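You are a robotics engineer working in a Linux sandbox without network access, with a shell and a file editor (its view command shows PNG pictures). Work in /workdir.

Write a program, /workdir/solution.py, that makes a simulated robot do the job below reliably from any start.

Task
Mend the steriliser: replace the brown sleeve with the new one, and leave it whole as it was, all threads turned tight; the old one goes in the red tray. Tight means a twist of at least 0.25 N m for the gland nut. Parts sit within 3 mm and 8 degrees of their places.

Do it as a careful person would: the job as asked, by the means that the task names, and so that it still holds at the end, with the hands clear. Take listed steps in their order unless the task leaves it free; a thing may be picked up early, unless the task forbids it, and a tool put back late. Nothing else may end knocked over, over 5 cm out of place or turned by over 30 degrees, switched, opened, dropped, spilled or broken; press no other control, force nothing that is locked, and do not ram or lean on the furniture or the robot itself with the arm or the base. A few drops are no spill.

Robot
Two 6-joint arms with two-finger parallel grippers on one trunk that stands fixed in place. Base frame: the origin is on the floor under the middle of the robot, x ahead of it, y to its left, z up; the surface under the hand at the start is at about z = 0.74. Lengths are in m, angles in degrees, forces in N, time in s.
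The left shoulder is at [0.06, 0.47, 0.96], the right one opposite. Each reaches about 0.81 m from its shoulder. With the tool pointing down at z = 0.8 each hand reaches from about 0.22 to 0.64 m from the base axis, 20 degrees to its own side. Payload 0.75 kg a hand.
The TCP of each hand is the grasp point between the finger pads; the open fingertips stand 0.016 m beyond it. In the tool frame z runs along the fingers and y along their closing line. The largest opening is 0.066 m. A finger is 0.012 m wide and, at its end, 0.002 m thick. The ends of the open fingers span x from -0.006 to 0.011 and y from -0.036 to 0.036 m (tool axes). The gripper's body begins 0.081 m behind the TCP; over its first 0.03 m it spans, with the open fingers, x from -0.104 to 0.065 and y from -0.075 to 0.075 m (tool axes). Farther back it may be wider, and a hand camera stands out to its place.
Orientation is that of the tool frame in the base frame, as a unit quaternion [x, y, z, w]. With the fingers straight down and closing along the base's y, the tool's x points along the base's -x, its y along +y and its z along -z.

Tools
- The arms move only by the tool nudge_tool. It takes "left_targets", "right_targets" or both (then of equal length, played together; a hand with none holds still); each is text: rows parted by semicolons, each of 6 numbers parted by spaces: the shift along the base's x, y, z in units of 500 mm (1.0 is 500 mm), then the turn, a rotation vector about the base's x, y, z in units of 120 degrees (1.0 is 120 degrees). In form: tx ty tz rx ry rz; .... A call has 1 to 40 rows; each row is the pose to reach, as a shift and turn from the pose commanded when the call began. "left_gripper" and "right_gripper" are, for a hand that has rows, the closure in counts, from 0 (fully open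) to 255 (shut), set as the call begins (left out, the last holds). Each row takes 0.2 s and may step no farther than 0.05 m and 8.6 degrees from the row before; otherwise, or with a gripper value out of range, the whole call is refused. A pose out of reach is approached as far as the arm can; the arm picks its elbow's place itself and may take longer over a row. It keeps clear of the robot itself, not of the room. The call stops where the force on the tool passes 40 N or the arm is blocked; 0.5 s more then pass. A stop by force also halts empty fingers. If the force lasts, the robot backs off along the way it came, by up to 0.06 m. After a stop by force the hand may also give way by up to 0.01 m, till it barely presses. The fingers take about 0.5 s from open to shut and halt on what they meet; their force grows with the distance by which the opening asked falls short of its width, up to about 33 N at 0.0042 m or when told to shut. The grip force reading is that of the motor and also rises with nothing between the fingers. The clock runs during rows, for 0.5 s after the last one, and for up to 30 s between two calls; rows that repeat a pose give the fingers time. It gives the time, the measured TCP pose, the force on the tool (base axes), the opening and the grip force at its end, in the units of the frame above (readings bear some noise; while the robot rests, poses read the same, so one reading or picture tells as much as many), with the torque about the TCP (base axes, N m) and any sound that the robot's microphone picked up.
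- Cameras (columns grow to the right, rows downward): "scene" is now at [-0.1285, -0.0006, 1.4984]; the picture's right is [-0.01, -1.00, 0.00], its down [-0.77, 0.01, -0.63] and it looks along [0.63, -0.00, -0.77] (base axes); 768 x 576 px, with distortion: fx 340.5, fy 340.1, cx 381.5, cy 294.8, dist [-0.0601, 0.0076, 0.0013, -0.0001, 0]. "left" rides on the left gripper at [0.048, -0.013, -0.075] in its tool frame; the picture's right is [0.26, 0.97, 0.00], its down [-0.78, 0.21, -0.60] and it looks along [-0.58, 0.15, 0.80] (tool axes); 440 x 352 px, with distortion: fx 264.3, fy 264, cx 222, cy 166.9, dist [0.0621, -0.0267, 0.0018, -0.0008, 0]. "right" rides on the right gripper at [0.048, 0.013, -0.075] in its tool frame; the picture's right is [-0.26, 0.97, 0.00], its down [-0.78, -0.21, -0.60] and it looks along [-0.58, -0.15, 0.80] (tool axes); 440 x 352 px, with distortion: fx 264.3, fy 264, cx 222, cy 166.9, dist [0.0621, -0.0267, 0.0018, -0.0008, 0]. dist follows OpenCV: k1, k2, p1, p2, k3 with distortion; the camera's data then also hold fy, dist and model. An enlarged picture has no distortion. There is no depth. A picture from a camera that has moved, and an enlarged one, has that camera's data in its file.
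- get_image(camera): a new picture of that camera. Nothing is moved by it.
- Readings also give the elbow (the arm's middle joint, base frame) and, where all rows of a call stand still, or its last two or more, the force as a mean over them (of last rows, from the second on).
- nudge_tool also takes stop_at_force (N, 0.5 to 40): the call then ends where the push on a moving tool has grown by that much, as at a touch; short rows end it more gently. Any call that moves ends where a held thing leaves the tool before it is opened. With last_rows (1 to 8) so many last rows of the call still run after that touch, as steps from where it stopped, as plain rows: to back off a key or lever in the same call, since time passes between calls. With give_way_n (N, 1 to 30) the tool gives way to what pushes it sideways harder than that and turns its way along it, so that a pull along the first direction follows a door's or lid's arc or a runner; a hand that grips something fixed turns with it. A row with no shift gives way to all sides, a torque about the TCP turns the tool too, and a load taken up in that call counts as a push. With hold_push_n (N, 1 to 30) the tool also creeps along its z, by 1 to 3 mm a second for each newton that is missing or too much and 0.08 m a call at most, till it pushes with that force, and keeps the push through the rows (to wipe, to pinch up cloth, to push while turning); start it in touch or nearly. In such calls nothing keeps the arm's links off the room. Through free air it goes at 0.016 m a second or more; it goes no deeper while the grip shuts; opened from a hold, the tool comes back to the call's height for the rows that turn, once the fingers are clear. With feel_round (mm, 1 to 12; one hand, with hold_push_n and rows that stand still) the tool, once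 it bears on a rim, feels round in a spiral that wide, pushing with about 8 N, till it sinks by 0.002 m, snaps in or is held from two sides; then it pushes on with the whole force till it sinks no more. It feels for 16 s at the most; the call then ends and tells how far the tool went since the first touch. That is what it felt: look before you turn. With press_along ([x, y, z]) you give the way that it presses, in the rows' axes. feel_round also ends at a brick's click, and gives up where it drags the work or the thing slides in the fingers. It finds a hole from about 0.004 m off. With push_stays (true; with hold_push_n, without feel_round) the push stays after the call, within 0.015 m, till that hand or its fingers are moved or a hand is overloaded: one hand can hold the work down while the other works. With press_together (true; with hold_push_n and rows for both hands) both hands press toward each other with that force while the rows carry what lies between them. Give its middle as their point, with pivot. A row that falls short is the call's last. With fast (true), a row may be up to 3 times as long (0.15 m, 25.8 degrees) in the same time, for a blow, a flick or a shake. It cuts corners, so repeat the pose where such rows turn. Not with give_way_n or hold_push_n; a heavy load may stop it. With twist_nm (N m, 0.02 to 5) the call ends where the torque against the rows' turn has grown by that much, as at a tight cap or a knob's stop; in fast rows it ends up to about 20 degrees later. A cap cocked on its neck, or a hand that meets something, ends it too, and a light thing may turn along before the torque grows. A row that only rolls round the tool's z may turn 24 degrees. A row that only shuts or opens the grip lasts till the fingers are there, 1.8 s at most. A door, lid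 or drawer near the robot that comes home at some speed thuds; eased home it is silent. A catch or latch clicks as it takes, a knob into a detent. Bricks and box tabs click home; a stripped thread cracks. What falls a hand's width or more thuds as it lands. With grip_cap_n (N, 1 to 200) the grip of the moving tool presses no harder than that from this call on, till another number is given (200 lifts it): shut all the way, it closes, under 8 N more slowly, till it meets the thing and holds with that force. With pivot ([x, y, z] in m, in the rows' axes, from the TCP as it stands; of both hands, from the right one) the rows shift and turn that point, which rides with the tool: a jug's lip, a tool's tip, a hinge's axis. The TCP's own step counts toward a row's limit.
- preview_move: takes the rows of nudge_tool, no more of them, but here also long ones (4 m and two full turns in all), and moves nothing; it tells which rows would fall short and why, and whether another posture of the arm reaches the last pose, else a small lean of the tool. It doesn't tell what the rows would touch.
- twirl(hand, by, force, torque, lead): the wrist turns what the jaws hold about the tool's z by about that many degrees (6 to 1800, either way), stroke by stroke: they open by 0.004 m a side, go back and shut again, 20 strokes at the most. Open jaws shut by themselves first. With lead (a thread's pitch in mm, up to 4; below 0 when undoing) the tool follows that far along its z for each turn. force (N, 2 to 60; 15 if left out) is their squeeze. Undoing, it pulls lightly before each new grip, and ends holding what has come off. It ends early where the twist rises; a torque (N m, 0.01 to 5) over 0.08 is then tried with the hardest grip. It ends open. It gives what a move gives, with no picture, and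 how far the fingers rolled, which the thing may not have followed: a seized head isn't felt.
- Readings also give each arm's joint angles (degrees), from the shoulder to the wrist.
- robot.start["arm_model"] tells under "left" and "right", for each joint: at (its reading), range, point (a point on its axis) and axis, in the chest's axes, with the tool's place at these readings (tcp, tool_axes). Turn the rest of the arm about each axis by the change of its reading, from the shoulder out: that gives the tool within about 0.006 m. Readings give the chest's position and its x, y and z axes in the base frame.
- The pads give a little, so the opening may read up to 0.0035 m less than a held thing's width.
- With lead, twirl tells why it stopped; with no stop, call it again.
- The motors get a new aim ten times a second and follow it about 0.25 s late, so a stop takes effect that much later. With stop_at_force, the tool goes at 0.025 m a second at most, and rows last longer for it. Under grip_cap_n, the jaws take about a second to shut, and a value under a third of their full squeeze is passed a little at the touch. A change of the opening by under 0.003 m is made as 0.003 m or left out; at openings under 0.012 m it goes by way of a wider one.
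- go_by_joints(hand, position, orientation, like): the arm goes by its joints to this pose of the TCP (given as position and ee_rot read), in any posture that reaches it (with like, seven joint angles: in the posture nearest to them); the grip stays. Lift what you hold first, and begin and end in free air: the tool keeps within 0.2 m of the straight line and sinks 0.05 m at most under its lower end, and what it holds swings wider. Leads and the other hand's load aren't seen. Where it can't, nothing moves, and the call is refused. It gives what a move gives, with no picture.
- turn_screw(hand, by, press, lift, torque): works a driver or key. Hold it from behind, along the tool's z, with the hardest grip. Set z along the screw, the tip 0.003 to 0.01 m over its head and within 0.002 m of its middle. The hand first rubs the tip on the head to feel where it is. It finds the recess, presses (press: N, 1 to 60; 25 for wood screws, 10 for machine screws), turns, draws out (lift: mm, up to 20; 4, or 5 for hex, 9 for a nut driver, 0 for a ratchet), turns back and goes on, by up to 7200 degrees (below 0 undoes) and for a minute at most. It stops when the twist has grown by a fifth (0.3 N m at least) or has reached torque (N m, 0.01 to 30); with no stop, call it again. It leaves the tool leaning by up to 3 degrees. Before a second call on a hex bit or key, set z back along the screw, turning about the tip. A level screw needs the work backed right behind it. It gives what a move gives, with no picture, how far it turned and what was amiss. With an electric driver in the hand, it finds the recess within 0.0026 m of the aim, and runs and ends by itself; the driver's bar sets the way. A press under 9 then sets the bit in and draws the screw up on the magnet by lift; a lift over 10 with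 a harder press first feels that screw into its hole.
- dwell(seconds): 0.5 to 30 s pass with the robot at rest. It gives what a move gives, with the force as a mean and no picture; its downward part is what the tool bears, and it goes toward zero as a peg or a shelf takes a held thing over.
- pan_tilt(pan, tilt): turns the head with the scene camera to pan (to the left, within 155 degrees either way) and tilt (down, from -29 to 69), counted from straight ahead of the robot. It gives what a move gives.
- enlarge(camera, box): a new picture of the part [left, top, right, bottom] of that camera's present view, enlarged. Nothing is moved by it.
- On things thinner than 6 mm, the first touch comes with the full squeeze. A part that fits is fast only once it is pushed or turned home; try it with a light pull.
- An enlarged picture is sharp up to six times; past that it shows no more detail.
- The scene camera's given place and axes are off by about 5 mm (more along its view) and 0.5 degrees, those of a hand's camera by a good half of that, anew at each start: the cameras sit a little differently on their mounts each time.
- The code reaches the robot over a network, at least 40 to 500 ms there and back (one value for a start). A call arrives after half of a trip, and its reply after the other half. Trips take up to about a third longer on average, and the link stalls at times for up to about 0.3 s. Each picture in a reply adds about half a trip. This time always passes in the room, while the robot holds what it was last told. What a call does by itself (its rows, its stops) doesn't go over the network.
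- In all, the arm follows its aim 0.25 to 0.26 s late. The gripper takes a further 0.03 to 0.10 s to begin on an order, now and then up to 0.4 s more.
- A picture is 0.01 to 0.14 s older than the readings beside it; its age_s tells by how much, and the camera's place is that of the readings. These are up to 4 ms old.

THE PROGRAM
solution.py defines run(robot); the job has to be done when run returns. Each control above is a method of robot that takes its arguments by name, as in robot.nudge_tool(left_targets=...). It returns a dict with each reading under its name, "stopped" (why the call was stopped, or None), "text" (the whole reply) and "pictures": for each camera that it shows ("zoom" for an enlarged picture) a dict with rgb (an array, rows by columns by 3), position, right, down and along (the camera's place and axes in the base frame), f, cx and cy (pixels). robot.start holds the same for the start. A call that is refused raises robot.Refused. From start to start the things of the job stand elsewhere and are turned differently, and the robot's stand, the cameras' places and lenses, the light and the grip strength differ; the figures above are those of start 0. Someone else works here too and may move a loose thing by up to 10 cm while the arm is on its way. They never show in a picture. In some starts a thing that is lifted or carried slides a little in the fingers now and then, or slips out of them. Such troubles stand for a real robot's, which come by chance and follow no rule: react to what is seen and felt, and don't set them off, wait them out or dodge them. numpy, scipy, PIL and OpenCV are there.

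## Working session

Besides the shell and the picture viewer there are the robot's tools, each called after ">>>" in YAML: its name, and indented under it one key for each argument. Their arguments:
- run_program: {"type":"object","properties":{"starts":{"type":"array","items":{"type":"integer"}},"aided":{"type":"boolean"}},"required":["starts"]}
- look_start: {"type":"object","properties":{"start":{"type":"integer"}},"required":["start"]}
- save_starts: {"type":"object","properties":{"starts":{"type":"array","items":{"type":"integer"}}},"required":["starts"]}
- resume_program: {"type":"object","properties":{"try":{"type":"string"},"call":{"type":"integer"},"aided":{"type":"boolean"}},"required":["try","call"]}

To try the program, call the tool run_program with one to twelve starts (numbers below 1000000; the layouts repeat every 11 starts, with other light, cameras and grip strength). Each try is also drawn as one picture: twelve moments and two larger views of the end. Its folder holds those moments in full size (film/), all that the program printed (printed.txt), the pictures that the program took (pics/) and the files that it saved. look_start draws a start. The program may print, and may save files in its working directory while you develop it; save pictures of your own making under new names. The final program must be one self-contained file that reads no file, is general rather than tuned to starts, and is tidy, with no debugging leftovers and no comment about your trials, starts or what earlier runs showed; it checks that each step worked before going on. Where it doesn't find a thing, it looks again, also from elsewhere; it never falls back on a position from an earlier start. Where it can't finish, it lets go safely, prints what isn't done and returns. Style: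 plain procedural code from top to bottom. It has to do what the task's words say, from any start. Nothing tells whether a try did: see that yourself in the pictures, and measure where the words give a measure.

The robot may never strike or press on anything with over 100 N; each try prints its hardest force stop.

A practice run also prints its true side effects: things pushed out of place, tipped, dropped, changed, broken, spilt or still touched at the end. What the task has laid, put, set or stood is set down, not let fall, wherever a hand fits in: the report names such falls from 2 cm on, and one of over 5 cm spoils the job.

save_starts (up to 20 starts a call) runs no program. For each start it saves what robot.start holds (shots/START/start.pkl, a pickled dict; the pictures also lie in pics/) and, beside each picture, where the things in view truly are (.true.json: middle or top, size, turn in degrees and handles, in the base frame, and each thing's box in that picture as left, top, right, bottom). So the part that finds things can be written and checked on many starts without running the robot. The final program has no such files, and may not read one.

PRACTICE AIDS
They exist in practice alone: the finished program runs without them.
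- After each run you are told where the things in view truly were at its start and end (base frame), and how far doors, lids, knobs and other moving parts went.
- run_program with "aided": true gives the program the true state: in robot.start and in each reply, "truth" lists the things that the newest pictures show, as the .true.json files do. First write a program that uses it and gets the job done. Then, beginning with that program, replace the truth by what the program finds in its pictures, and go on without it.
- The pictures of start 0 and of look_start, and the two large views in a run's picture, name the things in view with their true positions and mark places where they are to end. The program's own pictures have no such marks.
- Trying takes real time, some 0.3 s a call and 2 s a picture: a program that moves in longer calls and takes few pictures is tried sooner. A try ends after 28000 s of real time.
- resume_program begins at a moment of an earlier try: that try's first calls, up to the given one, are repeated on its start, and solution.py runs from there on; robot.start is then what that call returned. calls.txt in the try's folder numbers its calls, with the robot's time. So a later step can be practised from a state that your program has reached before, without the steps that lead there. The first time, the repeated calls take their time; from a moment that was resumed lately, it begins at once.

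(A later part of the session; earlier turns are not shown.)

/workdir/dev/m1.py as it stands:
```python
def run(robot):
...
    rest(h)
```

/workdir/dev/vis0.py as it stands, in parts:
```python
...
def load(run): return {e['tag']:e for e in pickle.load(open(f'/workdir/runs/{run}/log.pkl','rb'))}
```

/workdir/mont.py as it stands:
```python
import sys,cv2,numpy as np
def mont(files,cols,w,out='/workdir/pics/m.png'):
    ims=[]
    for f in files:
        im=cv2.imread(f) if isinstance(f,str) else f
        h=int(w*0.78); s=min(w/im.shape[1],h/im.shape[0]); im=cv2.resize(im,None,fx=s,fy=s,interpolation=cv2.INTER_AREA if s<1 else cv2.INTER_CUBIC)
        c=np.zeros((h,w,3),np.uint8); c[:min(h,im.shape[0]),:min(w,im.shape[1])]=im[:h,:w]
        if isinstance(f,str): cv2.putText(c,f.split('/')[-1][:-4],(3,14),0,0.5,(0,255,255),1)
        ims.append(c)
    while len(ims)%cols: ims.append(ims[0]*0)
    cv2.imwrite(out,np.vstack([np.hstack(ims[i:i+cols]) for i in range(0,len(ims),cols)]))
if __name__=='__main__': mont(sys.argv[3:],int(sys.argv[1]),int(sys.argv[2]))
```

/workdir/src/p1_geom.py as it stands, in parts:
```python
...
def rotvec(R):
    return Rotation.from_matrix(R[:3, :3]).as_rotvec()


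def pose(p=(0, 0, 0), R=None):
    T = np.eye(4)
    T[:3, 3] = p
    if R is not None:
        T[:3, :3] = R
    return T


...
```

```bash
    keep(view)  #dbg
    return view


def picture(camera):
    reply = S["robot"].get_image(camera=camera)
    told(reply)  #dbg
    view = make_view(reply["pictures"][camera], camera)
    S["lens", camera] = view
    return view


def close_up(camera, points, margin=0.02):
    """An enlarged picture that shows the given points."""
    lens = dict(S["lens", camera])
    if camera != "scene":
        lens["pose"] = tool(camera) @ S[camera]["eye"] @ small(S[camera]["mount"])
    points = np.atleast_2d(points)
    pixels = project(lens, points)
    size = np.array(lens["rgb"].shape[1::-1])
    spare = margin * lens["focal"][0] / norm(points.mean(0) - lens["pose"][:3, 3])
    share = np.clip(((np.ptp(pixels, axis=0) + 2 * spare) / size).max(), 1 / 6, 0.95)
    half = share * size / 2
    middle = np.clip((pixels.min(0) + pixels.max(0)) / 2, half, size - half)
    reply = S["robot"].enlarge(camera=camera, box=[int(v) for v in np.r_[middle - half, middle + half]])
    told(reply)  #dbg
    return make_view(reply["pictures"]["zoom"], camera)


def to_pixels(view, local):
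    depth = np.maximum(local[..., 2], 1e-3)
    x, y = local[..., 0] / depth, local[..., 1] / depth
    k1, k2, p1, p2, _ = view["dist"]
    r2 = np.minimum(x * x + y * y, 2.5)
    gain = 1 + k1 * r2 + k2 * r2 * r2
    bent = np.stack([x * gain + 2 * p1 * x * y + p2 * (r2 + 2 * x * x),
                     y * gain + 2 * p2 * x * y + p1 * (r2 + 2 * y * y)], -1)
    return view["centre"] + view["focal"] * bent


def project(view, points):
    return to_pixels(view, carry(inv(view["pose"]), points))


def at_height(view, pixel, height):
    """The point at this height that the pixel shows."""
    K = np.array([[view["focal"][0], 0, view["centre"][0]], [0, view["focal"][1], view["centre"][1]], [0, 0, 1]])
    xy = cv2.undistortPoints(np.array([[pixel]], float), K, view["dist"])[0, 0]
    ray, eye = view["pose"][:3, :3] @ np.r_[xy, 1], view["pose"][:3, 3]
    return eye + ray * (height - eye[2]) / ray[2]


def inside(view, pixels, border=3):
    return (pixels > border).all(-1) & (pixels < np.array(view["rgb"].shape[1::-1]) - 1 - border).all(-1)


def visible_edges(view, things, T, blockers):
    """Edge points of things (shape, pose) under the common pose T that this view shows."""
    eye = view["pose"][:3, 3]
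    scale = view["focal"][0] / norm(eye - (T @ things[0][1])[:3, 3])
    placed = [(shape, T @ P) for shape, P in things]
    points, tangents = [], []
    for i, (shape, P) in enumerate(placed):
        p, t = edges(shape, carry(inv(P), eye), max(5 / scale, 0.0008))
        p, t = carry(P, p), t @ P[:3, :3].T
        seen = inside(view, project(view, p))
        for other, Q in placed[:i] + placed[i + 1:] + blockers + view["hands"]:
            seen &= ~hidden(carry(inv(Q), p), carry(inv(Q), eye), other)
        points.append(p[seen])
        tangents.append(t[seen])
    points, tangents = np.vstack(points), np.vstack(tangents)
    pixels = project(view, points)
    along = unit(project(view, points + 2e-4 * tangents) - pixels)
    return points, pixels, np.c_[along[:, 1], -along[:, 0]], scale


def nearest_edges(view, pixels, normals, reach):
    """How far along each normal the likeliest edge lies, and how clear it is."""
    steps = np.arange(-np.ceil(2 * reach) - 1, np.ceil(2 * reach) + 2) / 2
    total = 0
    for side in (-2, 0, 2):
        at = (pixels + side * normals[:, ::-1] * (-1, 1))[:, None] + steps[None, :, None] * normals[:, None]
        total = total + cv2.remap(view["smooth"], at.astype(np.float32), None, cv2.INTER_LINEAR,
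                                  borderMode=cv2.BORDER_REPLICATE)
    slope = np.sqrt((((total[:, 2:] - total[:, :-2]) / 3) ** 2).mean(2))
    peaks = np.where((slope[:, 1:-1] >= slope[:, :-2]) & (slope[:, 1:-1] >= slope[:, 2:]), slope[:, 1:-1], 0)
    steps = steps[2:-2]
    best = np.argmax(np.sqrt(peaks) * np.exp(-(steps / reach) ** 2), 1)
    rows = np.arange(len(best))
    a, b, c = (slope[rows, best + k] for k in range(3))
    fine = np.clip(0.5 * (a - c) / np.minimum(a - 2 * b + c, -1e-6), -1, 1)
    return steps[best] + fine / 2, np.clip((peaks[rows, best] - 0.8) / 3, 0, 1)


def fit(things, views, T, prior, reaches, blockers=()):
    """Move pose T till the things' edges lie on those in the views.

    prior(T) gives residuals for what else is known; reaches are the search
    widths in metres. Returns the pose and the share of edges that were found.
    """
    share = 0.0
    for reach in reaches:
        matches = []
        for view in views:
            points, pixels, normals, scale = visible_edges(view, things, T, list(blockers))
            if len(points) > 5:
                width = float(np.clip(reach * scale, 2.5, 40))
                shift, weight = nearest_edges(view, pixels, normals, width)
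                matches.append((view, carry(inv(T), points), pixels + shift[:, None] * normals,
                                normals, weight, max(width / 5, 0.6), max(1.0, 0.0004 * scale)))
        if not matches:
            return T, 0.0

        def misses(P):
            return [((project(m[0], carry(P, m[1])) - m[2]) * m[3]).sum(1) for m in matches]

        def residuals(x):
            P = T @ small(x)
            parts = [m[4] * np.sign(r) * np.sqrt(np.log1p((r / m[5]) ** 2)) for m, r in zip(matches, misses(P))]
            return np.concatenate(parts + [prior(P)])

        T = T @ small(least_squares(residuals, np.zeros(6), x_scale=[1e-3] * 3 + [1e-2] * 3, max_nfev=15).x)
        share = np.concatenate([(np.abs(r) < m[6]) * m[4] for m, r in zip(matches, misses(T))]).mean()
    drawn(things, views, T, blockers, share)  #dbg
    return T, float(share)


def near(P, shift, degrees):
    """A prior: the pose lies about so far from P."""
    spread = np.r_[np.broadcast_to(shift, 3), np.radians(np.broadcast_to(degrees, 3))]
    return lambda T: gap(P, T) / spread


def edge_maps(view, blur):
    """Edge strength in eight directions, above that of the surroundings."""
    dx, dy = (cv2.Sobel(view["smooth"], -1, a, b) / 8 for a, b in ((1, 0), (0, 1)))
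    maps = []
    for angle in np.arange(8) * np.pi / 8:
        strength = np.minimum(np.sqrt(((dx * np.cos(angle) + dy * np.sin(angle)) ** 2).mean(2)), 6).astype(np.float32)
        maps.append(cv2.GaussianBlur(strength, (0, 0), blur) - cv2.GaussianBlur(strength, (0, 0), 5 * blur))
    return np.array(maps)


def edge_scores(view, maps, pixels, normals):
    bins = np.round(np.arctan2(normals[..., 1], normals[..., 0]) * 8 / np.pi).astype(int) % 8
    ok = inside(view, pixels)
    at = np.round(pixels * ok[..., None]).astype(int)
    return maps[bins, at[..., 1], at[..., 0]] * ok


def blobs(view, colour):
    """Middles and areas of the red or blue patches in a view, largest first."""
    rgb = cv2.GaussianBlur(view["rgb"], (0, 0), 1.0).astype(float)
    cast = np.median(rgb.reshape(-1, 3), axis=0) + 1
    r, g, b = np.moveaxis(rgb * cast.mean() / cast, -1, 0)
    mask = (r > 1.9 * np.maximum(g, b) + 8) if colour == "red" else (b > 1.6 * r + 8) & (b > 1.15 * g)
    _, _, stats, middles = cv2.connectedComponentsWithStats(mask.astype(np.uint8))
    order = 1 + np.argsort(-stats[1:, 4])
    return [(middles[i], stats[i, 4]) for i in order if stats[i, 4] > 8]
EOF
cat > p4_motion.py <<'EOF'


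# -------------------------------------------------------------------- motion

def act(control, **arguments):
    reply = getattr(S["robot"], control)(**arguments)
    S["reading"] = reply
    acted(control, arguments, reply)  #dbg
    return reply


def opening(hand):
    return S["reading"][hand + "_opening"]


def force(hand):
    return S["board"][:3, :3] @ np.array(S["reading"][hand + "_ft_force"])


def row_text(steps):
    return ";".join(" ".join("%.6f" % v for v in np.r_[s[:3] / 0.5, np.degrees(s[3:]) / 120]) for s in steps)


def send(hand, aims, origin, **options):
    """Play joint aims as rows, counted from the aim that holds now."""
    poses = [chain(hand, q)[0] for q in [origin] + list(aims)]
    dense = [poses[0]]
    for A, B in zip(poses, poses[1:]):
        g = gap(A, B)
        n = int(max(norm(g[:3]) / 0.048, np.degrees(norm(g[3:])) / 8.2)) + 1
        dense += [between(A, B, (i + 1) / n) for i in range(n)]
    while len(dense) > 1:
        count = 1
        while count < min(40, len(dense) - 1) and norm(gap(dense[0], dense[count + 1])[3:]) < 2.4:
            count += 1
        steps = [gap(dense[0], T) for T in dense[1:count + 1]]
        reply = act("nudge_tool", **{hand + "_targets": row_text(steps)}, **options)
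        if reply["stopped"]:
            break
        dense = dense[count:]
    return reply


def follow(hand, path, relax=True, **options):
    """Follow joint postures; each aim leads by what the joint's friction eats."""
    arm = S[hand]
    start = path[0]
    origin, lead, aims = start + arm["lag"], np.zeros(6), []
    for before, q in zip(path, path[1:]):
        lead = np.clip(lead + (q - before) * arm["friction"] / np.radians(0.06), -arm["friction"], arm["friction"])
        if not aims:
            aims.append(start + lead)
        aims.append(q + lead)
    aims += [aims[-1]] * 2 + ([path[-1]] if relax else [])
    was = joints(hand)
    reply = send(hand, aims, origin, **options)
    arm["lag"] = np.clip(aims[-1] - start - (joints(hand) - was), -arm["friction"], arm["friction"])
    return reply


def straight_path(hand, target, step):
    here = tool(hand)
    g = gap(here, target)
    n = int(max(norm(g[:3]) / step, np.degrees(norm(g[3:])) / (step * 200))) + 1
    path = [joints(hand)]
    for i in range(n + 1):
        path.append(solve(hand, between(here, target, i / n), path[-1]))
        if path[-1] is None:
            raise Trouble("the %s arm cannot reach a pose that it needs" % hand)
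    return path[1:]


def glide(hand, target, step=0.02, **options):
    """Move the tool along a straight line, by step metres a row."""
    return follow(hand, straight_path(hand, target, step), **options)


def settle(hand, target, point=(0, 0, 0), within=0.0007, tries=4):
    """Correct what is left, till the given point of the tool is in its place."""
    for _ in range(tries):
        here = tool(hand)
        miss = norm(carry(here, point) - carry(target, point))
        say("settle", hand, gap(here, target) * ([1000] * 3 + [57.3] * 3))  #dbg
        if miss < within and norm(gap(here, target)[3:]) < np.radians(0.6):
            break
        glide(hand, target)


def joint_path(hand, start, end):
    g = gap(true_pose(hand, start), true_pose(hand, end))
    n = int(max(norm(g[:3]) / 0.03, np.degrees(np.abs(end - start).max()) / 6)) + 1
    return [start + (end - start) * i / n for i in range(n + 1)]


def fingers(hand, width, squeeze=200):
    """Open the fingers to this width; a width of 0 shuts them with that squeeze."""
    counts = int(np.clip(255 * (1 - width / 0.066), 0, 255))
    rows = row_text([np.zeros(6)] * (7 if width == 0 else 3))
    return act("nudge_tool", **{hand + "_targets": rows, hand + "_gripper": counts}, grip_cap_n=squeeze)


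def measure_friction(hand):
    """Rock all joints to and fro and see how far each one trails its aim."""
    start = joints(hand)
    aim, trails = start, []
    for degrees in (3, -3, 0):
        goal = start + np.radians(degrees) * np.array([1, -1, -1, 1, 1, 1])
        send(hand, [(aim + goal) / 2, goal, goal], aim)
        aim = goal
        trails.append(goal - joints(hand))
    S[hand]["friction"] = np.clip(np.abs(trails[0] - trails[1]) / 2, 0, np.radians(1.5))
    S[hand]["lag"] = np.clip(trails[2] - (trails[0] + trails[1]) / 2, -S[hand]["friction"], S[hand]["friction"])
    say("friction", hand, np.degrees(S[hand]["friction"]), np.degrees(S[hand]["lag"]))  #dbg
EOF
cat > p5_survey.py <<'EOF'


# -------------------------------------------------- finding the work, calibration

def fixtures():
    return [(BOARD, np.eye(4)), (TRAY, S["tray"])] + ([(HEAD, np.eye(4))] if S["whole"] else [])


def rest_pose(hand):
    side = 1 if hand == "left" else -1
    return S["board"] @ pose((0.27, 0.44 * side, 1.10), pointing(0, 20))


def rest(hand):
    follow(hand, joint_path(hand, joints(hand), posture(hand, rest_pose(hand))))


def find_board():
    """Find the steriliser by its blue nut beside the red tray, and set the board frame."""
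    for pan, down in ((0, 48), (25, 48), (-25, 48), (0, 62), (0, 34)):
        S["board"], S["head"] = pose((0, 0, -BOARD_HEIGHT)), np.eye(4)
        act("pan_tilt", pan=pan, tilt=down)
        view, found = picture("scene"), []
        for red, _ in blobs(view, "red")[:2]:
            tray = at_height(view, red, 0.012)
            for blue, _ in blobs(view, "blue")[:8]:
                nut = at_height(view, blue, 0.145)
                nut = (nut + 0.014 * unit((nut - view["pose"][:3, 3]) * (1, 1, 0))) * (1, 1, 0)
                if abs(norm((tray - nut)[:2]) - norm(TRAY_OFFSET)) > 0.11:
                    continue
                for yaw in (heading(tray - nut) - heading(TRAY_OFFSET), 0.0):
                    guess = pose(nut, rot(UP * np.radians(yaw)))
                    S["tray"] = pose(carry(inv(guess), tray) * (1, 1, 0))
                    T, share = fit(fixtures(), [view], guess, near(guess, (0.01, 0.01, 0.002), (0.2, 0.2, 3)),
                                   (0.02, 0.012, 0.008, 0.005))
                    found.append((share, T, S["tray"]))
        if found and max(f[0] for f in found) > 0.4:
            _, T, S["tray"] = max(found, key=lambda f: f[0])
            S["board"] = inv(T) @ S["board"]
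            return
    raise Trouble("the steriliser was not found")


def aim_head():
    """Turn the head to the board and learn the scene camera's true pose."""
    middle = carry(inv(S["board"]), (0, 0, 0.12)) - S["lens", "scene"]["read"][:3, 3]
    act("pan_tilt", pan=heading(middle), tilt=float(np.degrees(np.arctan2(-middle[2], norm(middle[:2])))))
    picture("scene")
    views = [close_up("scene", [(-0.2, -0.26, 0), (-0.2, 0.26, 0), (0.12, 0, 0.19)]),
             close_up("scene", [(-0.1, 0.2, 0), (-0.06, -0.07, 0), (0, 0, 0.19)])]
    for reaches in ((0.012, 0.008, 0.004, 0.002), (0.002, 0.001)):
        T, share = fit(fixtures(), views, np.eye(4), near(np.eye(4), 0.01, 0.7), reaches)
        for view in views + [S["lens", "scene"]]:
            view["pose"] = inv(T) @ view["pose"]
        S["head"] = inv(S["board"] @ views[0]["read"]) @ views[0]["pose"]
        find_tray(views[0])
    if share < 0.4:
        raise Trouble("the work board could not be measured")
    return views


def find_tray(view):
    for red, _ in blobs(view, "red")[:1]:
        middle = at_height(view, red, 0.012) * (1, 1, 0)
        guess = S["tray"] if norm(middle - S["tray"][:3, 3]) < 0.015 else pose(middle, S["tray"][:3, :3])
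        T, share = fit([(TRAY, np.eye(4))], [view], guess, near(guess, (0.02, 0.02, 1e-4), (0.01, 0.01, 15)),
                       (0.015, 0.008, 0.004, 0.002), [(BOARD, np.eye(4))])
        if share > 0.4:
            S["tray"] = T
            return True
    return False


def search_turn(view, span):
    """Turn a hand camera's pose till the board's edges best meet the picture's."""
    points, _, normals, _ = visible_edges(dict(view, hands=[]), fixtures(), np.eye(4), [])
    every = max(len(points) // 300, 1)
    local, normals = carry(inv(view["pose"]), points[::every]), normals[::every]
    maps = edge_maps(view, 1.8)
    fine = np.radians(np.arange(-span, span + 0.1, 0.6))
    best = (-np.inf, None)
    for roll in np.radians(np.arange(-span, span + 0.1, 1.5)):
        turns = Rotation.from_rotvec([(a, b, roll) for a in fine for b in fine]).as_matrix()
        scores = edge_scores(view, maps, to_pixels(view, local @ turns), normals[None]).sum(1)
        best = max(best, (scores.max(), turns[scores.argmax()]), key=lambda b: b[0])
    view["pose"] = view["pose"] @ pose(R=best[1])


def sight(hand, blockers=()):
    """Take a picture with a hand camera and learn from it where the hand truly is."""
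    arm, view = S[hand], picture(hand)
    r = S["reading"]
    arm["eye"] = inv(pose(r[hand + "_position"], Rotation.from_quat(r[hand + "_ee_rot"]).as_matrix())) @ view["read"]
    known = len(arm["sightings"])
    if known < 3:
        search_turn(view, 9 if known == 0 else 4.5)
    eye = view["pose"][:3, 3]
    T, share = fit(fixtures(), [view], np.eye(4), lambda P: (carry(inv(P), eye) - eye) / 0.008,
                   (0.012, 0.008, 0.005, 0.003, 0.002) if known < 4 else (0.006, 0.003, 0.002), blockers)
    say("sight", hand, share, gap(view["pose"], inv(T) @ view["pose"]) * ([1000] * 3 + [57.3] * 3))  #dbg
    if share > 0.45:
        view["pose"] = inv(T) @ view["pose"]
        arm["sightings"].append((view["joints"], view["read"], view["pose"]))
        calibrate(hand)
    return view


def calibrate(hand):
    """Fit the joints' zero errors and the camera's seat to all sightings."""
    arm = S[hand]
    mark = np.array([0, 0, 0.1])
    bare = [inv(chain(hand, q)[0]) @ read for q, read, _ in arm["sightings"]]

    def residuals(x):
        out = []
        for (q, _, seen), eye in zip(arm["sightings"], bare):
            told_pose = small(x[12:]) @ S["board"] @ chain(hand, q + x[:6])[0] @ eye @ small(x[6:12])
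            error = told_pose @ inv(seen)
            out += [(carry(error, mark) - mark) / 0.0006, rotvec(error) / np.radians(0.15)]
        spread = np.r_[np.radians([3, 2, 2, 5, 3, 2]), [0.003] * 3, np.radians([0.3] * 3),
                       [0.008, 0.008, 0.003], np.radians([0.3, 0.3, 0.3])]
        return np.concatenate(out + [x / spread])

    result = least_squares(residuals, np.r_[arm["offsets"], arm["mount"], arm["stand"]], loss="soft_l1",
                           f_scale=2, x_scale=0.01)
    arm["offsets"], arm["mount"], arm["stand"] = np.split(result.x, 3)
    say("cal", hand, np.degrees(arm["offsets"]), arm["mount"] * ([1000] * 3 + [57.3] * 3), arm["stand"] * ([1000] * 3 + [57.3] * 3), "rms", result.fun[:-18].std())  #dbg


def survey(hand):
    """Look at the board from several postures to calibrate the arm."""
    side = 1 if hand == "left" else -1
    yaw = reach_heading(hand, (0, 0, 0))
    for back, height, turn, pitch, roll in (
            (0.20, 0.31, 0, 5, 0), (0.13, 0.26, 0, 0, 0), (0.08, 0.27, 0, 0, 65), (0.08, 0.27, 0, 0, -65),
            (0.14, 0.25, 0, 30, 0), (0.18, 0.25, -35 * side, 25, 0), (0.18, 0.25, 35 * side, 25, 0)):
        way = rot(UP * np.radians(yaw + turn))[:, 0]
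        for extra in np.arange(0, 0.2, 0.02):
            place = UP * height - back * way - extra * rot(UP * np.radians(yaw))[:, 0]
            q = posture(hand, pose(place, pointing(yaw + turn, pitch, roll)))
            if q is not None and q[2] > np.radians(30):
                follow(hand, joint_path(hand, joints(hand), q))
                say("arrived", np.degrees(joints(hand) - q))  #dbg
                sight(hand)
                break
    if len(S[hand]["sightings"]) < 4:
        raise Trouble("the %s arm could not be calibrated" % hand)
    rest(hand)


def get_ready(robot):
    S.clear()
    S.update(robot=robot, reading=robot.start, whole=True, head=np.eye(4), board=pose((0, 0, -BOARD_HEIGHT)))
    read_arm_models(robot.start)
    for hand in HANDS:
        rest(hand)
        measure_friction(hand)
    find_board()
    views = aim_head()
    for hand in HANDS:
        survey(hand)
    return views
EOF
python3 - <<'EOF'
import re
s=open('p1_geom.py').read()
s=s.replace('offsets=np.zeros(6), mount=np.zeros(6), sightings=[],','offsets=np.zeros(6), mount=np.zeros(6), stand=np.zeros(6), sightings=[],')
s=s.replace('''    return S["board"] @ chain(hand, q + S[hand]["offsets"])[0]''','''    return footing(hand) @ chain(hand, q + S[hand]["offsets"])[0]''')
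s=s.replace('''def true_pose(hand, q):''','''def footing(hand):
    """The base frame as this arm's calibration places it."""
    return small(S[hand]["stand"]) @ S["board"]


def true_pose(hand, q):''')
s=s.replace('goal = inv(S["board"]) @ target','goal = inv(footing(hand)) @ target')
open('p1_geom.py','w').write(s)
EOF
cat > dbg.py <<'EOF'


# ---- development hooks
import pickle, base64, zlib
np.set_printoptions(suppress=True, precision=2, linewidth=200)
D = dict(n=0, calls=0, views=[], out=None, truth=None, fits=0)
def say(*a):
    if D['out'] is None: D['out'] = open('out.txt', 'w')
    print(*[round(x, 4) if isinstance(x, float) else x for x in a], file=D['out'], flush=True)
def told(reply):
    D['calls'] += 1
    if reply.get('truth'): D['truth'] = reply['truth']
def acted(control, args, r):
    told(r)
    h = args.get('hand') or ('left' if 'left_targets' in args else 'right' if 'right_targets' in args else None)
    ex = [l[:330] for l in r['text'].split('\n') if l and not l.startswith(('left_', 'right_', 'chest', 'head pan', 'time:', 'left joints', 'right joints', 'truth'))]
    o = {k: v for k, v in args.items() if not k.endswith('_targets') and k != 'hand'}
    if h: say('  #%d t%.0f %s %s' % (D['calls'], r['time'], control[:6], h[0]), o or '', 'p', (tool(h)[:3, 3] * 1000).round(1), 'F', r[h + '_ft_force'], 'Tz', r[h + '_torque'][2], 'o', r[h + '_opening'], r[h + '_grip_force'], *ex)
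    else: say('  #%d t%.0f %s' % (D['calls'], r['time'], control), o, *ex)
def keep(view):
    view['id'] = D['calls']; view['truth'] = D['truth']
    pickle.dump({k: v for k, v in view.items() if k != 'smooth'}, open('v%03d.pkl' % view['id'], 'wb'))
def overlay(things, view, T, blockers, k=2):
    im = cv2.resize(view['rgb'][..., ::-1], None, fx=k, fy=k, interpolation=cv2.INTER_CUBIC)
    for u in visible_edges(view, things, T, list(blockers))[1]:
        cv2.circle(im, tuple(np.round((u * k + (k - 1) / 2) * 8).astype(int)), 9, (0, 255, 0), -1, cv2.LINE_AA, 3)
    return im
def drawn(things, views, T, blockers, share):
    D['last'] = (things, views, T, blockers)
    if D.get('draw', True):
        for v in views:
            D['fits'] += 1
            cv2.imwrite('f%03d_%03d.jpg' % (v['id'], D['fits']), overlay(things, v, T, blockers), [1, 85])
def truth(*names):
    for t in D['truth'] or []:
        if t['name'] in names or not names and not any(w in t['name'] for w in ('box', 'sample', 'leaflet', 'board', 'scrap', 'tray')):
            say('      TRUE', t['name'], (np.array(t['centre']) - D.get('C', 0)) * 1000, t['size'], 'yaw', t['yaw'], 'tilt', t['tilt'], t['foot_top_z'])
def checkpoint(tag):
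    st = {k: ({a: b for a, b in v.items() if a != 'smooth'} if isinstance(k, tuple) else v) for k, v in S.items() if k not in ('robot', 'reading')}
    pickle.dump((st, D['calls'], D.get('C', 0)), open('ck_%s.pkl' % tag, 'wb')); say('CHECKPOINT', tag, D['calls'])
def restore(robot, blob):
    st, D['calls'], D['C'] = pickle.loads(zlib.decompress(base64.b64decode(blob)))
    S.clear(); S.update(st); S.update(robot=robot, reading=robot.start)
    for k in S:
        if isinstance(k, tuple) and k[0] == 'lens': S[k]['rgb'] = np.zeros(S[k]['rgb'], np.uint8)
def true_origin(robot):
    for t in robot.start.get('truth') or []:
        if t['name'] == 'lamp chamber': D['C'] = np.r_[t['centre'][:2], 0.75]
EOF
cat > ../build.py <<'EOF'
import sys,glob,pickle,zlib,base64,re
# build.py [main.py [checkpoint.pkl]] | build.py final
parts=''.join(open(f).read() for f in sorted(glob.glob('/workdir/src/p[0-9]*.py')))
if sys.argv[1]=='final':
    out=''.join(l for l in parts.splitlines(True) if '#dbg' not in l)
else:
    out=parts+open('/workdir/src/dbg.py').read()
    if len(sys.argv)>2:
        st,calls,C=pickle.load(open(sys.argv[2],'rb'))
        for k in st:
            if isinstance(k,tuple) and k[0]=='lens' and hasattr(st[k]['rgb'],'shape'): st[k]['rgb']=st[k]['rgb'].shape
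        out+='\nBLOB=%r\n'%base64.b64encode(zlib.compress(pickle.dumps((st,calls,C)))).decode(); print('resume at call',calls)
    out+='\n'+open(sys.argv[1]).read()
open('/workdir/solution.py','w').write(out); compile(out,'s','exec')
EOF
cat > ../dev/m1.py <<'EOF'
def run(robot):
    true_origin(robot)
    get_ready(robot)
    say('board', inv(S['board'])[:3,3]*1000, D['C']*1000, np.degrees(rotvec(S['board'])), 'tray', S['tray'][:3,3]*1000)
    checkpoint('ready')
    h='left'; yaw=reach_heading(h,(0,0,0))
    T=pose((0,0,0.24),pointing(90,0)); q=posture(h,T)
    if q is None: T=pose((0,0,0.24),pointing(-90,0)); q=posture(h,T)
    follow(h,joint_path(h,joints(h),q)); settle(h,T)
    close_up('scene',[(0,0,.2),(0,0,.36)],0.03)
    T=pose((0,0,0.24),pointing(0,0)); follow(h,joint_path(h,joints(h),posture(h,T))); settle(h,T)
    close_up('scene',[(0,0,.2),(0,0,.36)],0.03)
    for dz,dx in((-.02,0),(.03,0),(0,.01),(0,-.004),(-.003,0)):
        T=pose((dx,0,dz))@T; glide(h,T); settle(h,T)
    rest(h)
EOF
cd ..; cat > dev/lib.py <<'EOF'
import glob,sys
exec(''.join(open(f).read() for f in sorted(glob.glob('/workdir/src/p[0-9]*.py')))+open('/workdir/src/dbg.py').read())
sys.path.insert(0,'/workdir')
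from mont import mont
D['out']=sys.stdout; D['draw']=False
def keep(view): view['id']=0
def rdir(run): return sorted(glob.glob(f'/workdir/runs/{run}*'))[-1]
def lv(run,i):
    v=pickle.load(open(f'{rdir(run)}/v{i:03d}.pkl','rb')); v['smooth']=cv2.GaussianBlur(16*np.sqrt(v['rgb'].astype(np.float32)+4),(0,0),0.9); return v
def lck(run,tag):
    st,c,D['C']=pickle.load(open(f'{rdir(run)}/ck_{tag}.pkl','rb')); S.clear(); S.update(st)
def lstart(s):
    st=pickle.load(open(f'/workdir/shots/{s}/start.pkl','rb')); S.clear(); S.update(reading=st,whole=True,head=np.eye(4),board=pose((0,0,-BOARD_HEIGHT))); read_arm_models(st); return st
EOF
cat > dev/t6.py <<'EOF'
from lib import *
import time
st=lstart(2)
for h in HANDS:
    print(h,np.degrees(posture(h,rest_pose(h))))
    for y,p,r in((0,0,0),(-40,45,0),(40,45,0),(0,45,170),(-60,90,0)):
        t=time.time(); q=posture(h,pose((0.43,0.1 if h=='left' else -.1,0.2),pointing(y,p,r))); print(y,p,r,None if q is None else np.degrees(q),round(time.time()-t,4))
class Rb:
    def pan_tilt(s,**k): return st
    def get_image(s,camera): return st
import json,os
def acted(*a): pass
import lib; lib.acted=acted
for s in sorted(map(int,os.listdir('../shots')))[:22]:
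    st=lstart(s); S['robot']=Rb(); t=time.time()
    C=[t['centre'] for t in json.load(open(f'../shots/{s}/pics/000_scene.true.json'))['things'] if t['name']=='lamp chamber'][0]
    try: find_board(); print(s,(inv(S['board'])[:3,3]-[C[0],C[1],.75])*1000,np.degrees(rotvec(S['board'])),S['tray'][:2,3]*1000,round(time.time()-t,1))
    except Trouble as e: print(s,e)
EOF
cd dev; python3 t6.py
```

```text
left [ 11.9  -40.36 118.67  -4.07  82.14  11.71]
0 0 0 [44.98 35.81 57.75  0.03 86.48 44.93] 0.0015
-40 45 0 [ 46.83  12.35 107.4  -17.5   16.21  21.64] 0.0024
40 45 0 [ 60.38  39.38  62.67 -44.04  88.67 105.75] 0.0021
0 45 170 [ 58.28  21.04  94.08 -51.33  50.44 -82.72] 0.0015
-60 90 0 [  36.08   24.75  124.2   152.62   61.83 -166.33] 0.0024
right [ 12.   -40.34 118.67  -4.11  82.15  11.81]
0 0 0 [45.   35.86 57.66  0.03 86.52 44.95] 0.0017
-40 45 0 [ 60.38  39.45  62.56 -44.04  88.71 105.72] 0.0017
40 45 0 [ 46.85  12.38 107.37 -17.55  16.23  21.7 ] 0.0017
0 45 170 [  58.27   21.05   94.08  -51.32   50.44 -102.73] 0.0014
-60 90 0 None 0.0087
0 [-0.95 -4.47 -4.81] [-0.09 -0.06 -0.42] [ -33.08 -198.35] 0.6
1 [-2.53  8.24 -8.17] [-0.01 -0.52 -0.33] [ -33.46 -195.68] 0.8
2 [-6.04 -3.8  -3.18] [-0.06 -0.11  0.81] [ -30.28 -196.85] 0.5
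3 [1.05 7.45 8.7 ] [-0.    0.13 -0.34] [ -31.35 -203.79] 0.8
4 [ 2.13  2.59 -2.8 ] [-0.42  0.08  0.09] [ -30.26 -196.71] 0.5
5 [-1.26  0.02 -5.79] [-0.   -0.35 -0.18] [ -33.84 -197.69] 0.9
6 [ 4.45 -3.9  -0.93] [-0.02 -0.03  0.16] [ -30.04 -195.29] 0.4
7 [ 2.77  9.41 -7.26] [-0.18  0.36 -0.28] [ -31.32 -196.63] 0.5
8 [10.27  4.29  1.41] [-0.16  0.3   0.12] [ -30.7  -199.54] 0.7
9 [  1.45   2.26 -14.63] [-0.2  -0.43  0.03] [ -32.14 -194.37] 0.6
10 [ 8.13 -1.34 -1.48] [-0.32  0.61  0.19] [ -30.6  -198.89] 0.7
11 [ -3.54   0.73 -10.03] [ 0.12 -0.45 -0.1 ] [ -32.09 -197.65] 0.7
12 [2.45 7.02 1.75] [ 0.08  0.   -0.17] [ -30.48 -198.13] 1.0
13 [-2.39  2.73 -4.18] [ 0.08 -0.01 -0.1 ] [ -31.38 -195.95] 0.5
14 [ 6.94  5.38 -5.78] [-0.08  0.05 -0.06] [ -30.54 -198.53] 0.6
15 [0.33 4.48 9.58] [-0.27  0.27  0.1 ] [ -31.01 -201.55] 0.4
16 [ 4.39 11.28 -4.7 ] [-0.29  0.06 -0.46] [ -30.44 -197.83] 0.8
17 [ 2.09 -5.75  2.23] [ 0.11  0.17 -0.32] [ -30.61 -198.95] 0.6
18 [-9.45  0.69 -2.02] [-0.09 -0.01  0.08] [ -30.34 -197.24] 0.6
19 [ -0.77 -10.05  -3.97] [ 0.27  0.02 -0.09] [ -32.79 -199.31] 0.6
20 [ -2.17   3.94 -10.56] [-0.03 -0.23 -0.39] [ -32.67 -198.11] 0.6
21 [-1.25  7.49 -2.46] [-0.09  0.17 -0.37] [ -30.85 -192.89] 0.5
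```

```bash
cd /workdir; python3 - <<'EOF'
s=open('src/p5_survey.py').read()
s=s.replace('''            S["board"] = inv(T) @ S["board"]
            return
''','''            level = pose(T[:3, 3], rot(UP * rotvec(T)))
            S["head"] = inv(view["pose"]) @ level @ inv(T) @ view["pose"]
            S["board"] = inv(level) @ S["board"]
            return
''')
s=s.replace('[0.008, 0.008, 0.003], np.radians([0.3, 0.3, 0.3])]','[0.008, 0.008, 0.008], np.radians([0.15, 0.15, 0.5])]')
open('src/p5_survey.py','w').write(s)
EOF
python3 build.py dev/m1.py
```

```text
(no output)
```

>>> run_program:
  starts: [2]
  aided: true

```text
start 2: the program ran to its end; ended at 195 s after 82 calls; force stops 0; side effects: none; picture: runs/007_start2/film.png
truly, at the start (base frame, m): new sleeve middle [0.538, 0.267, 0.823], turned 131.0 degrees; gland nut middle [0.436, 0.16, 0.9], turned -90.0 degrees; lamp cover middle [0.436, 0.16, 0.921], turned -90.0 degrees; scrap top [0.406, -0.035, 0.754], turned -90.0 degrees; lamp chamber middle [0.436, 0.16, 0.822], turned -90.0 degrees; red tray middle [0.406, -0.035, 0.765], turned -90.0 degrees; beige work board middle [0.391, 0.16, 0.775], turned -90.0 degrees; blue water sample middle [0.396, -0.195, 0.754], turned -178.0 degrees; steriliser leaflet middle [0.706, 0.232, 0.873], turned -88.0 degrees; brown sample box left front ear middle [0.309, -0.282, 0.741], turned to -0.0 degrees (shut 90.0, open 0.0); brown sample box left side middle [0.399, -0.282, 0.741], turned to 0.0 degrees (shut 90.0, open 0.0); brown sample box left back ear middle [0.487, -0.282, 0.741], turned to 0.0 degrees (shut 90.0, open 0.0)
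truly, at the end (base frame, m): new sleeve middle [0.538, 0.267, 0.823], turned 131.0 degrees; gland nut middle [0.436, 0.16, 0.9], turned -90.0 degrees; lamp cover middle [0.436, 0.16, 0.921], turned -90.0 degrees; scrap top [0.406, -0.035, 0.754], turned -90.0 degrees; brown sample box wall top middle [0.286, -0.385, 0.741], turned to -0.0 degrees (shut 90.0, open 0.0); brown sample box right front ear middle [0.309, -0.488, 0.741], turned to -0.0 degrees (shut 90.0, open 0.0); brown sample box inner wall middle [0.262, -0.385, 0.741], turned to 0.0 degrees (shut 90.0, open 0.0); brown sample box front wall middle [0.311, -0.385, 0.741], turned to -0.0 degrees (shut 90.0, open 0.0); red water sample middle [0.336, -0.585, 0.754], turned 174.0 degrees; brown sample box right side middle [0.399, -0.488, 0.741], turned to 0.0 degrees (shut 90.0, open 0.0); brown sample box middle [0.399, -0.385, 0.741], turned -90.0 degrees; brown sample box left front ear middle [0.309, -0.282, 0.741], turned to -0.0 degrees (shut 90.0, open 0.0); brown sample box left side middle [0.399, -0.282, 0.741], turned to 0.0 degrees (shut 90.0, open 0.0); brown sample box right back ear middle [0.487, -0.488, 0.741], turned to 0.0 degrees (shut 90.0, open 0.0); brown sample box back wall middle [0.488, -0.385, 0.741], turned to -0.0 degrees (shut 90.0, open 0.0); green water sample middle [0.466, -0.585, 0.754], turned -175.0 degrees
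truly, parts that move: brown sample box left front ear turns from 90 (shut) to 0 (open) degrees: -0 at the start, -0 to -0 on the way, -0 at the end; brown sample box left side turns from 90 (shut) to 0 (open) degrees: 0 at the start, 0 to 0 on the way, 0 at the end; brown sample box left back ear turns from 90 (shut) to 0 (open) degrees: 0 at the start, 0 to 0 on the way, 0 at the end; brown sample box inner wall turns from 90 (shut) to 0 (open) degrees: 0 at the start, 0 to 0 on the way, 0 at the end; brown sample box wall top turns from 90 (shut) to 0 (open) degrees: -0 at the start, -0 to -0 on the way, -0 at the end; brown sample box right front ear turns from 90 (shut) to 0 (open) degrees: -0 at the start, -0 to -0 on the way, -0 at the end; brown sample box front wall turns from 90 (shut) to 0 (open) degrees: -0 at the start, -0 to -0 on the way, -0 at the end; brown sample box right side turns from 90 (shut) to 0 (open) degrees: 0 at the start, 0 to 0 on the way, 0 at the end
```

```bash
cd /workdir; R=$(ls -d runs/* | tail -1); echo $R; grep -v '^  #' $R/out.txt | cut -c1-200; grep '^  #' $R/out.txt | tail -3; ls $R/*.jpg | tail -3
```

```text
runs/007_start2
friction left [0.1  0.6  0.3  0.3  0.2  0.15] [-0.1  -0.6  -0.3   0.3   0.1   0.05]
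friction right [0.3 0.7 0.3 0.2 0.3 0.3] [-0.3 -0.4 -0.3  0.2  0.3 -0.3]
arrived [-0.35  0.56  0.35  0.1  -0.05 -0.45]
sight left 0.7852 [-11.41  -0.43  -7.24   0.02  -1.45   0.85]
cal left [ 0.91 -1.16  0.96  0.64 -1.89  0.11] [-0.02 -1.11 -0.02 -0.03 -0.   -0.01] [-5.73  2.21 -5.38 -0.01 -0.03  0.03] rms 0.0584
arrived [-0.02  0.64  0.13 -0.06 -0.04  0.02]
sight left 0.7968 [-0.35  0.22 -2.21 -0.25 -0.21 -0.07]
cal left [ 0.61 -0.04  0.3   0.64 -2.34 -0.17] [-0.1  -1.18 -0.14 -0.04 -0.    0.  ] [-11.05   4.78  -3.83   0.01  -0.03   0.06] rms 0.2871
arrived [-0.28  0.88 -0.32  0.56  0.52 -0.48]
sight left 0.8582 [ 2.06  1.98  0.29  0.06  0.37 -0.16]
cal left [ 0.38 -0.1   0.31  0.8  -2.19 -0.41] [-0.44 -2.77 -1.21 -0.17  0.07  0.07] [-9.27  3.34 -3.94  0.   -0.03  0.07] rms 0.3222
arrived [ 0.54  1.2  -1.04 -0.96  1.53  0.53]
sight left 0.7419 [-2.64 -0.76  0.04 -0.   -0.32 -0.11]
cal left [ 0.74 -0.2   0.12  0.67 -1.94 -0.05] [ 0.54 -3.99 -0.64 -0.18 -0.02 -0.02] [-8.3   3.69 -4.29  0.01 -0.03  0.04] rms 0.4706
arrived [-0.78  1.02 -0.91  1.64  0.72 -1.44]
sight left 0.8366 [ 0.7   2.1  -0.69 -0.18 -0.14 -0.46]
cal left [ 0.83 -0.2   0.04  0.63 -1.88 -0.  ] [ 0.76 -3.95 -0.67 -0.18 -0.06 -0.05] [-8.18  4.23 -4.87 -0.   -0.03  0.03] rms 0.6768
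arrived [-0.09  0.42 -0.04  0.39  0.66  0.09]
sight left 0.8406 [ 0.76 -0.78 -0.84 -0.05 -0.04  0.1 ]
cal left [ 0.92 -0.29  0.31  0.7  -2.09  0.11] [ 0.81 -4.55 -0.03 -0.19 -0.03 -0.03] [-7.2   4.64 -3.38  0.04 -0.04 -0.  ] rms 0.7071
arrived [ 0.14  0.    0.04 -0.63  0.5  -0.12]
sight left 0.8832 [-0.6  -1.    0.28  0.28 -0.08 -0.06]
cal left [ 0.86 -0.13  0.31  0.67 -2.15  0.02] [ 0.94 -4.6  -0.17 -0.22 -0.03 -0.03] [-7.61  4.06 -2.23  0.   -0.08  0.02] rms 0.7045
arrived [ 0.02  0.98  0.11 -0.1   0.16 -0.16]
sight right 0.8063 [-12.31   0.73   0.06   0.09  -1.4   -1.12]
cal right [ 0.12 -0.12  0.38 -1.1   1.45  4.76] [ 0.62 -0.45 -0.35  0.01 -0.04  0.05] [-6.42  0.69 -0.1  -0.   -0.01 -0.28] rms 0.0573
arrived [-0.33  1.04 -1.45  0.09  1.05 -0.19]
sight right 0.8437 [ 0.22 -0.37  0.34  0.37  0.    0.13]
cal right [-0.05 -0.04  0.39 -1.07  1.34  4.58] [ 0.86 -0.85 -0.76  0.02 -0.03  0.05] [-7.08  0.97  0.84 -0.01 -0.02 -0.32] rms 0.1729
arrived [ 0.04  2.43  0.31 -0.54 -0.28 -0.1 ]
sight right 0.7733 [ 7.26 15.29  3.35 -2.56  1.56 -0.63]
cal right [-0.97  0.65 -0.57  0.37  2.65  4.1 ] [ 9.38 -6.79 -6.05 -1.2  -1.06 -0.45] [-0.56  4.77  1.06 -0.02 -0.01 -0.17] rms 1.5022
arrived [-0.57  4.28 -7.8   1.4   6.53 -0.61]
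sight right 0.7706 [-5.91  9.5   0.86 -1.39 -1.05 -0.02]
cal right [-0.49  0.72 -1.47 -0.47  3.19  4.44] [ 6.16 -2.46 -4.43 -0.47 -0.61 -0.32] [-2.99  5.08 -3.39 -0.01 -0.04 -0.27] rms 2.5457
arrived [-0.09  1.01 -0.23 -1.16  0.59  0.96]
sight right 0.8111 [-2.74 -6.98  0.37  0.5  -0.13  0.48]
cal right [-0.26  1.39 -0.39 -0.69  1.05  4.67] [ 5.51  0.96 -7.66 -0.29 -0.41 -0.23] [-5.88 -1.64  3.47 -0.    0.02 -0.21] rms 2.8428
arrived [-0.4   0.31 -1.41  0.88  1.52  0.36]
sight right 0.7928 [-1.    1.93  0.69 -0.04 -0.14  0.3 ]
cal right [-0.19  0.36  0.09 -0.7   1.6   4.74] [ 5.25  0.73 -6.63 -0.26 -0.4  -0.22] [-3.62  1.33 -2.56 -0.01 -0.02 -0.19] rms 2.6818
arrived [ 0.44  2.27 -1.6  -0.96  1.71  0.13]
sight right 0.7759 [-0.56 -1.83  0.83  0.32 -0.14  0.09]
cal right [-0.1   0.38  0.05 -0.85  1.56  4.8 ] [ 4.53  1.13 -6.21 -0.23 -0.32 -0.17] [-4.37  0.89 -2.18  0.06  0.02 -0.21] rms 2.6848
board [429.12 158.48 747.97] [436. 160. 750.] [0.   0.   0.68] tray [ -30.46 -195.17    0.03]
CHECKPOINT ready 44
settle left [-0.94 -2.61  7.86 -1.08 -1.48  0.06]
settle left [-1.52  0.72  9.16 -0.51 -0.92  0.13]
settle left [-1.49  1.11  8.46 -0.83 -0.6   0.22]
settle left [-0.    1.02  2.99 -0.1  -0.52 -0.12]
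settle left [  2.52  -0.51 -10.08   0.83  -2.23   0.01]
settle left [-3.62  1.41 -1.09  0.27  0.05  0.02]
settle left [ 0.21  0.69  6.32 -0.19 -0.76  0.01]
settle left [ 0.32  0.    6.36 -0.41 -0.76  0.13]
settle left [ 0.33  1.87  1.66  0.04 -0.42  0.09]
settle left [ 0.33  0.56  3.59 -0.07 -0.42  0.09]
settle left [ 0.22 -0.03  4.5  -0.19 -0.42  0.09]
settle left [-0.28 -0.14  3.2  -0.19 -0.3   0.09]
settle left [ 0.49  0.52  9.26 -0.41 -0.88 -0.09]
settle left [-0.01  0.83  5.04 -0.3  -0.76  0.15]
settle left [-0.61  1.43  5.41 -0.19 -0.65  0.15]
settle left [-1.21  1.34  5.39 -0.19 -0.3   0.27]
settle left [ 1.7   0.45 -3.4   0.15  0.06 -0.17]
settle left [-0.01  0.56 -1.01  0.26  0.17  0.17]
settle left [ 0.7   0.05 -1.37  0.03 -0.05  0.17]
settle left [ 0.6  -0.05 -0.37  0.03 -0.05  0.17]
settle left [-1.07  0.85  3.89 -0.31 -0.18  0.17]
settle left [-0.59  0.04  5.89 -0.2  -0.63  0.04]
settle left [-0.06  0.22  4.61 -0.2  -0.52  0.16]
settle left [-0.38  0.55  2.78 -0.2  -0.4   0.17]
settle left [ 0.33  0.21  4.49 -0.08 -0.63  0.04]
settle left [-0.27  0.44  3.77 -0.19 -0.29 -0.07]
settle left [ 0.44  0.73  2.28  0.04 -0.52 -0.07]
settle left [-0.06  0.13  2.18 -0.19 -0.29 -0.07]
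  #80 t188 nudge_ l  p [  6.1  -0.1 244.8] F [1.7, -1.3, 1.0] Tz 0.0 o 0.0659 0.0
  #81 t190 nudge_ l  p [  6.1  -0.3 243.8] F [-1.7, 1.4, -1.2] Tz 0.02 o 0.0659 0.1
  #82 t195 nudge_ l  p [-163.3  280.   360.2] F [1.1, -0.2, 1.7] Tz 0.0 o 0.0659 0.1
runs/007_start2/f039_024.jpg
runs/007_start2/f041_025.jpg
runs/007_start2/f043_026.jpg
```

```bash
cd /workdir; R=runs/007_start2; grep '^  #' $R/out.txt | sed -n 1,32p | cut -c1-220; python3 - <<'EOF'
import pickle,numpy as np
np.set_printoptions(suppress=True,precision=1)
for i in range(31,44,2):
    v=pickle.load(open(f'/workdir/runs/007_start2/v{i:03d}.pkl','rb')); print(i,np.degrees(v['joints']))
EOF
python3 mont.py 4 380 $R/f0{31,33,35,37,39,41,43}*.jpg $(ls $R/f014*.jpg | tail -1)
```

```text
  #1 t3 nudge_ l  p [271.1 439.5 353.4] F [2.6, -1.7, 3.2] Tz 0.0 o 0.0659 0.0
  #2 t5 nudge_ l  p [253.5 423.5 373.1] F [1.3, 0.8, -2.5] Tz 0.0 o 0.0659 0.0
  #3 t6 nudge_ l  p [278.2 458.8 328.8] F [0.8, 0.4, 1.3] Tz 0.02 o 0.0659 0.1
  #4 t8 nudge_ l  p [269.1 441.2 346.4] F [0.5, 0.1, -2.2] Tz 0.01 o 0.0659 0.0
  #5 t13 nudge_ r  p [ 271.2 -439.1  356.5] F [2.6, 1.7, 2.7] Tz -0.04 o 0.0659 0.0
  #6 t14 nudge_ r  p [ 255.1 -423.   377.8] F [1.1, -0.6, -2.4] Tz 0.0 o 0.0659 0.0
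  #7 t16 nudge_ r  p [ 279.  -458.7  334.7] F [-0.1, 0.8, 1.1] Tz 0.03 o 0.0659 0.2
  #8 t18 nudge_ r  p [ 269.9 -440.1  351.6] F [1.5, -0.4, -3.1] Tz 0.0 o 0.0659 0.1
  #9 t19 pan_tilt {'pan': 0, 'tilt': 48}
  #11 t22 pan_tilt {'pan': 15.935656969516419, 'tilt': 47.68601182385603}
  #15 t28 nudge_ l  p [-153.5  128.5  305.3] F [0.3, -0.8, 0.7] Tz -0.01 o 0.0659 0.0
  #17 t32 nudge_ l  p [-100.    83.   255.3] F [-2.7, 1.9, -2.3] Tz -0.02 o 0.0659 0.1
  #19 t37 nudge_ l  p [-61.5  50.4 265.6] F [-1.3, 1.4, -0.6] Tz 0.05 o 0.0659 0.0
  #21 t44 nudge_ l  p [-62.4  50.6 267. ] F [-3.0, 2.6, -2.2] Tz -0.03 o 0.0659 0.1
  #23 t50 nudge_ l  p [-105.3   87.7  249. ] F [1.3, -1.9, 0.3] Tz -0.01 o 0.0659 0.1
  #25 t55 nudge_ l  p [-49.6 172.6 248. ] F [-1.6, 0.3, -1.3] Tz 0.01 o 0.0659 0.0
  #27 t63 nudge_ l  p [-178.9   15.9  250.3] F [-2.2, 3.1, -2.1] Tz -0.05 o 0.0659 0.1
  #29 t67 nudge_ l  p [-160.2  276.2  354.1] F [1.2, -1.1, 0.4] Tz 0.03 o 0.0659 0.1
  #30 t72 nudge_ r  p [ -98.9 -172.8  300.4] F [-3.5, -5.3, -2.7] Tz -0.01 o 0.0659 0.1
  #32 t76 nudge_ r  p [ -91.3 -166.1  257.5] F [-0.3, -1.0, 1.0] Tz 0.03 o 0.0659 0.0
  #34 t81 nudge_ r  p [ -97.1 -172.2  246. ] F [5.6, 10.3, 3.7] Tz -0.01 o 0.0659 0.0
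  #36 t88 nudge_ r  p [ -99.  -173.8  270.8] F [5.1, 8.2, 3.0] Tz 0.04 o 0.0659 0.1
  #38 t93 nudge_ r  p [ -65.9 -124.   240. ] F [2.4, 3.8, -0.3] Tz -0.01 o 0.0659 0.1
  #40 t98 nudge_ r  p [  16.3 -180.4  254.8] F [-3.7, -3.8, -0.7] Tz -0.01 o 0.0659 0.0
  #42 t104 nudge_ r  p [-164.   -75.9  236.3] F [-0.4, -0.7, -2.2] Tz 0.04 o 0.0659 0.1
  #44 t111 nudge_ r  p [-151.3 -601.   367.4] F [1.0, 0.5, 2.1] Tz 0.01 o 0.0659 0.0
  #45 t116 nudge_ l  p [  0.9   2.6 232.1] F [0.4, 1.1, -0.8] Tz 0.02 o 0.0659 0.1
  #46 t119 nudge_ l  p [  1.5  -0.7 230.8] F [1.6, -1.5, 0.1] Tz 0.0 o 0.0659 0.0
  #47 t121 nudge_ l  p [  1.5  -1.1 231.5] F [3.2, -1.6, -1.3] Tz -0.02 o 0.0659 0.0
  #48 t123 nudge_ l  p [  0.  -1. 237.] F [5.4, -5.2, 1.7] Tz -0.03 o 0.0659 0.2
  #49 t125 nudge_ l  p [  1.2  -0.6 237.8] F [4.8, -4.2, 0.8] Tz -0.03 o 0.0659 0.0
  #51 t130 nudge_ l  p [ -2.5   0.5 250.1] F [-4.8, 4.8, -2.3] Tz 0.02 o 0.0659 0.0
31 [ 59.6  37.3  36.2  -0.1 102.8  -0.2]
33 [ 58.4  45.   30.3   1.2 103.7  -6. ]
35 [ 58.8  42.7  36.9   0.6 101.2  59.1]
37 [ 59.6  41.2  34.6   1.  104.5 -70.3]
39 [59.2 26.9 69.8  0.  52.3 -4.8]
41 [ 42.6  39.9  42.6  21.3  80.5 -57.2]
43 [ 76.2  40.7  44.7 -19.7  79.2  47.2]
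```

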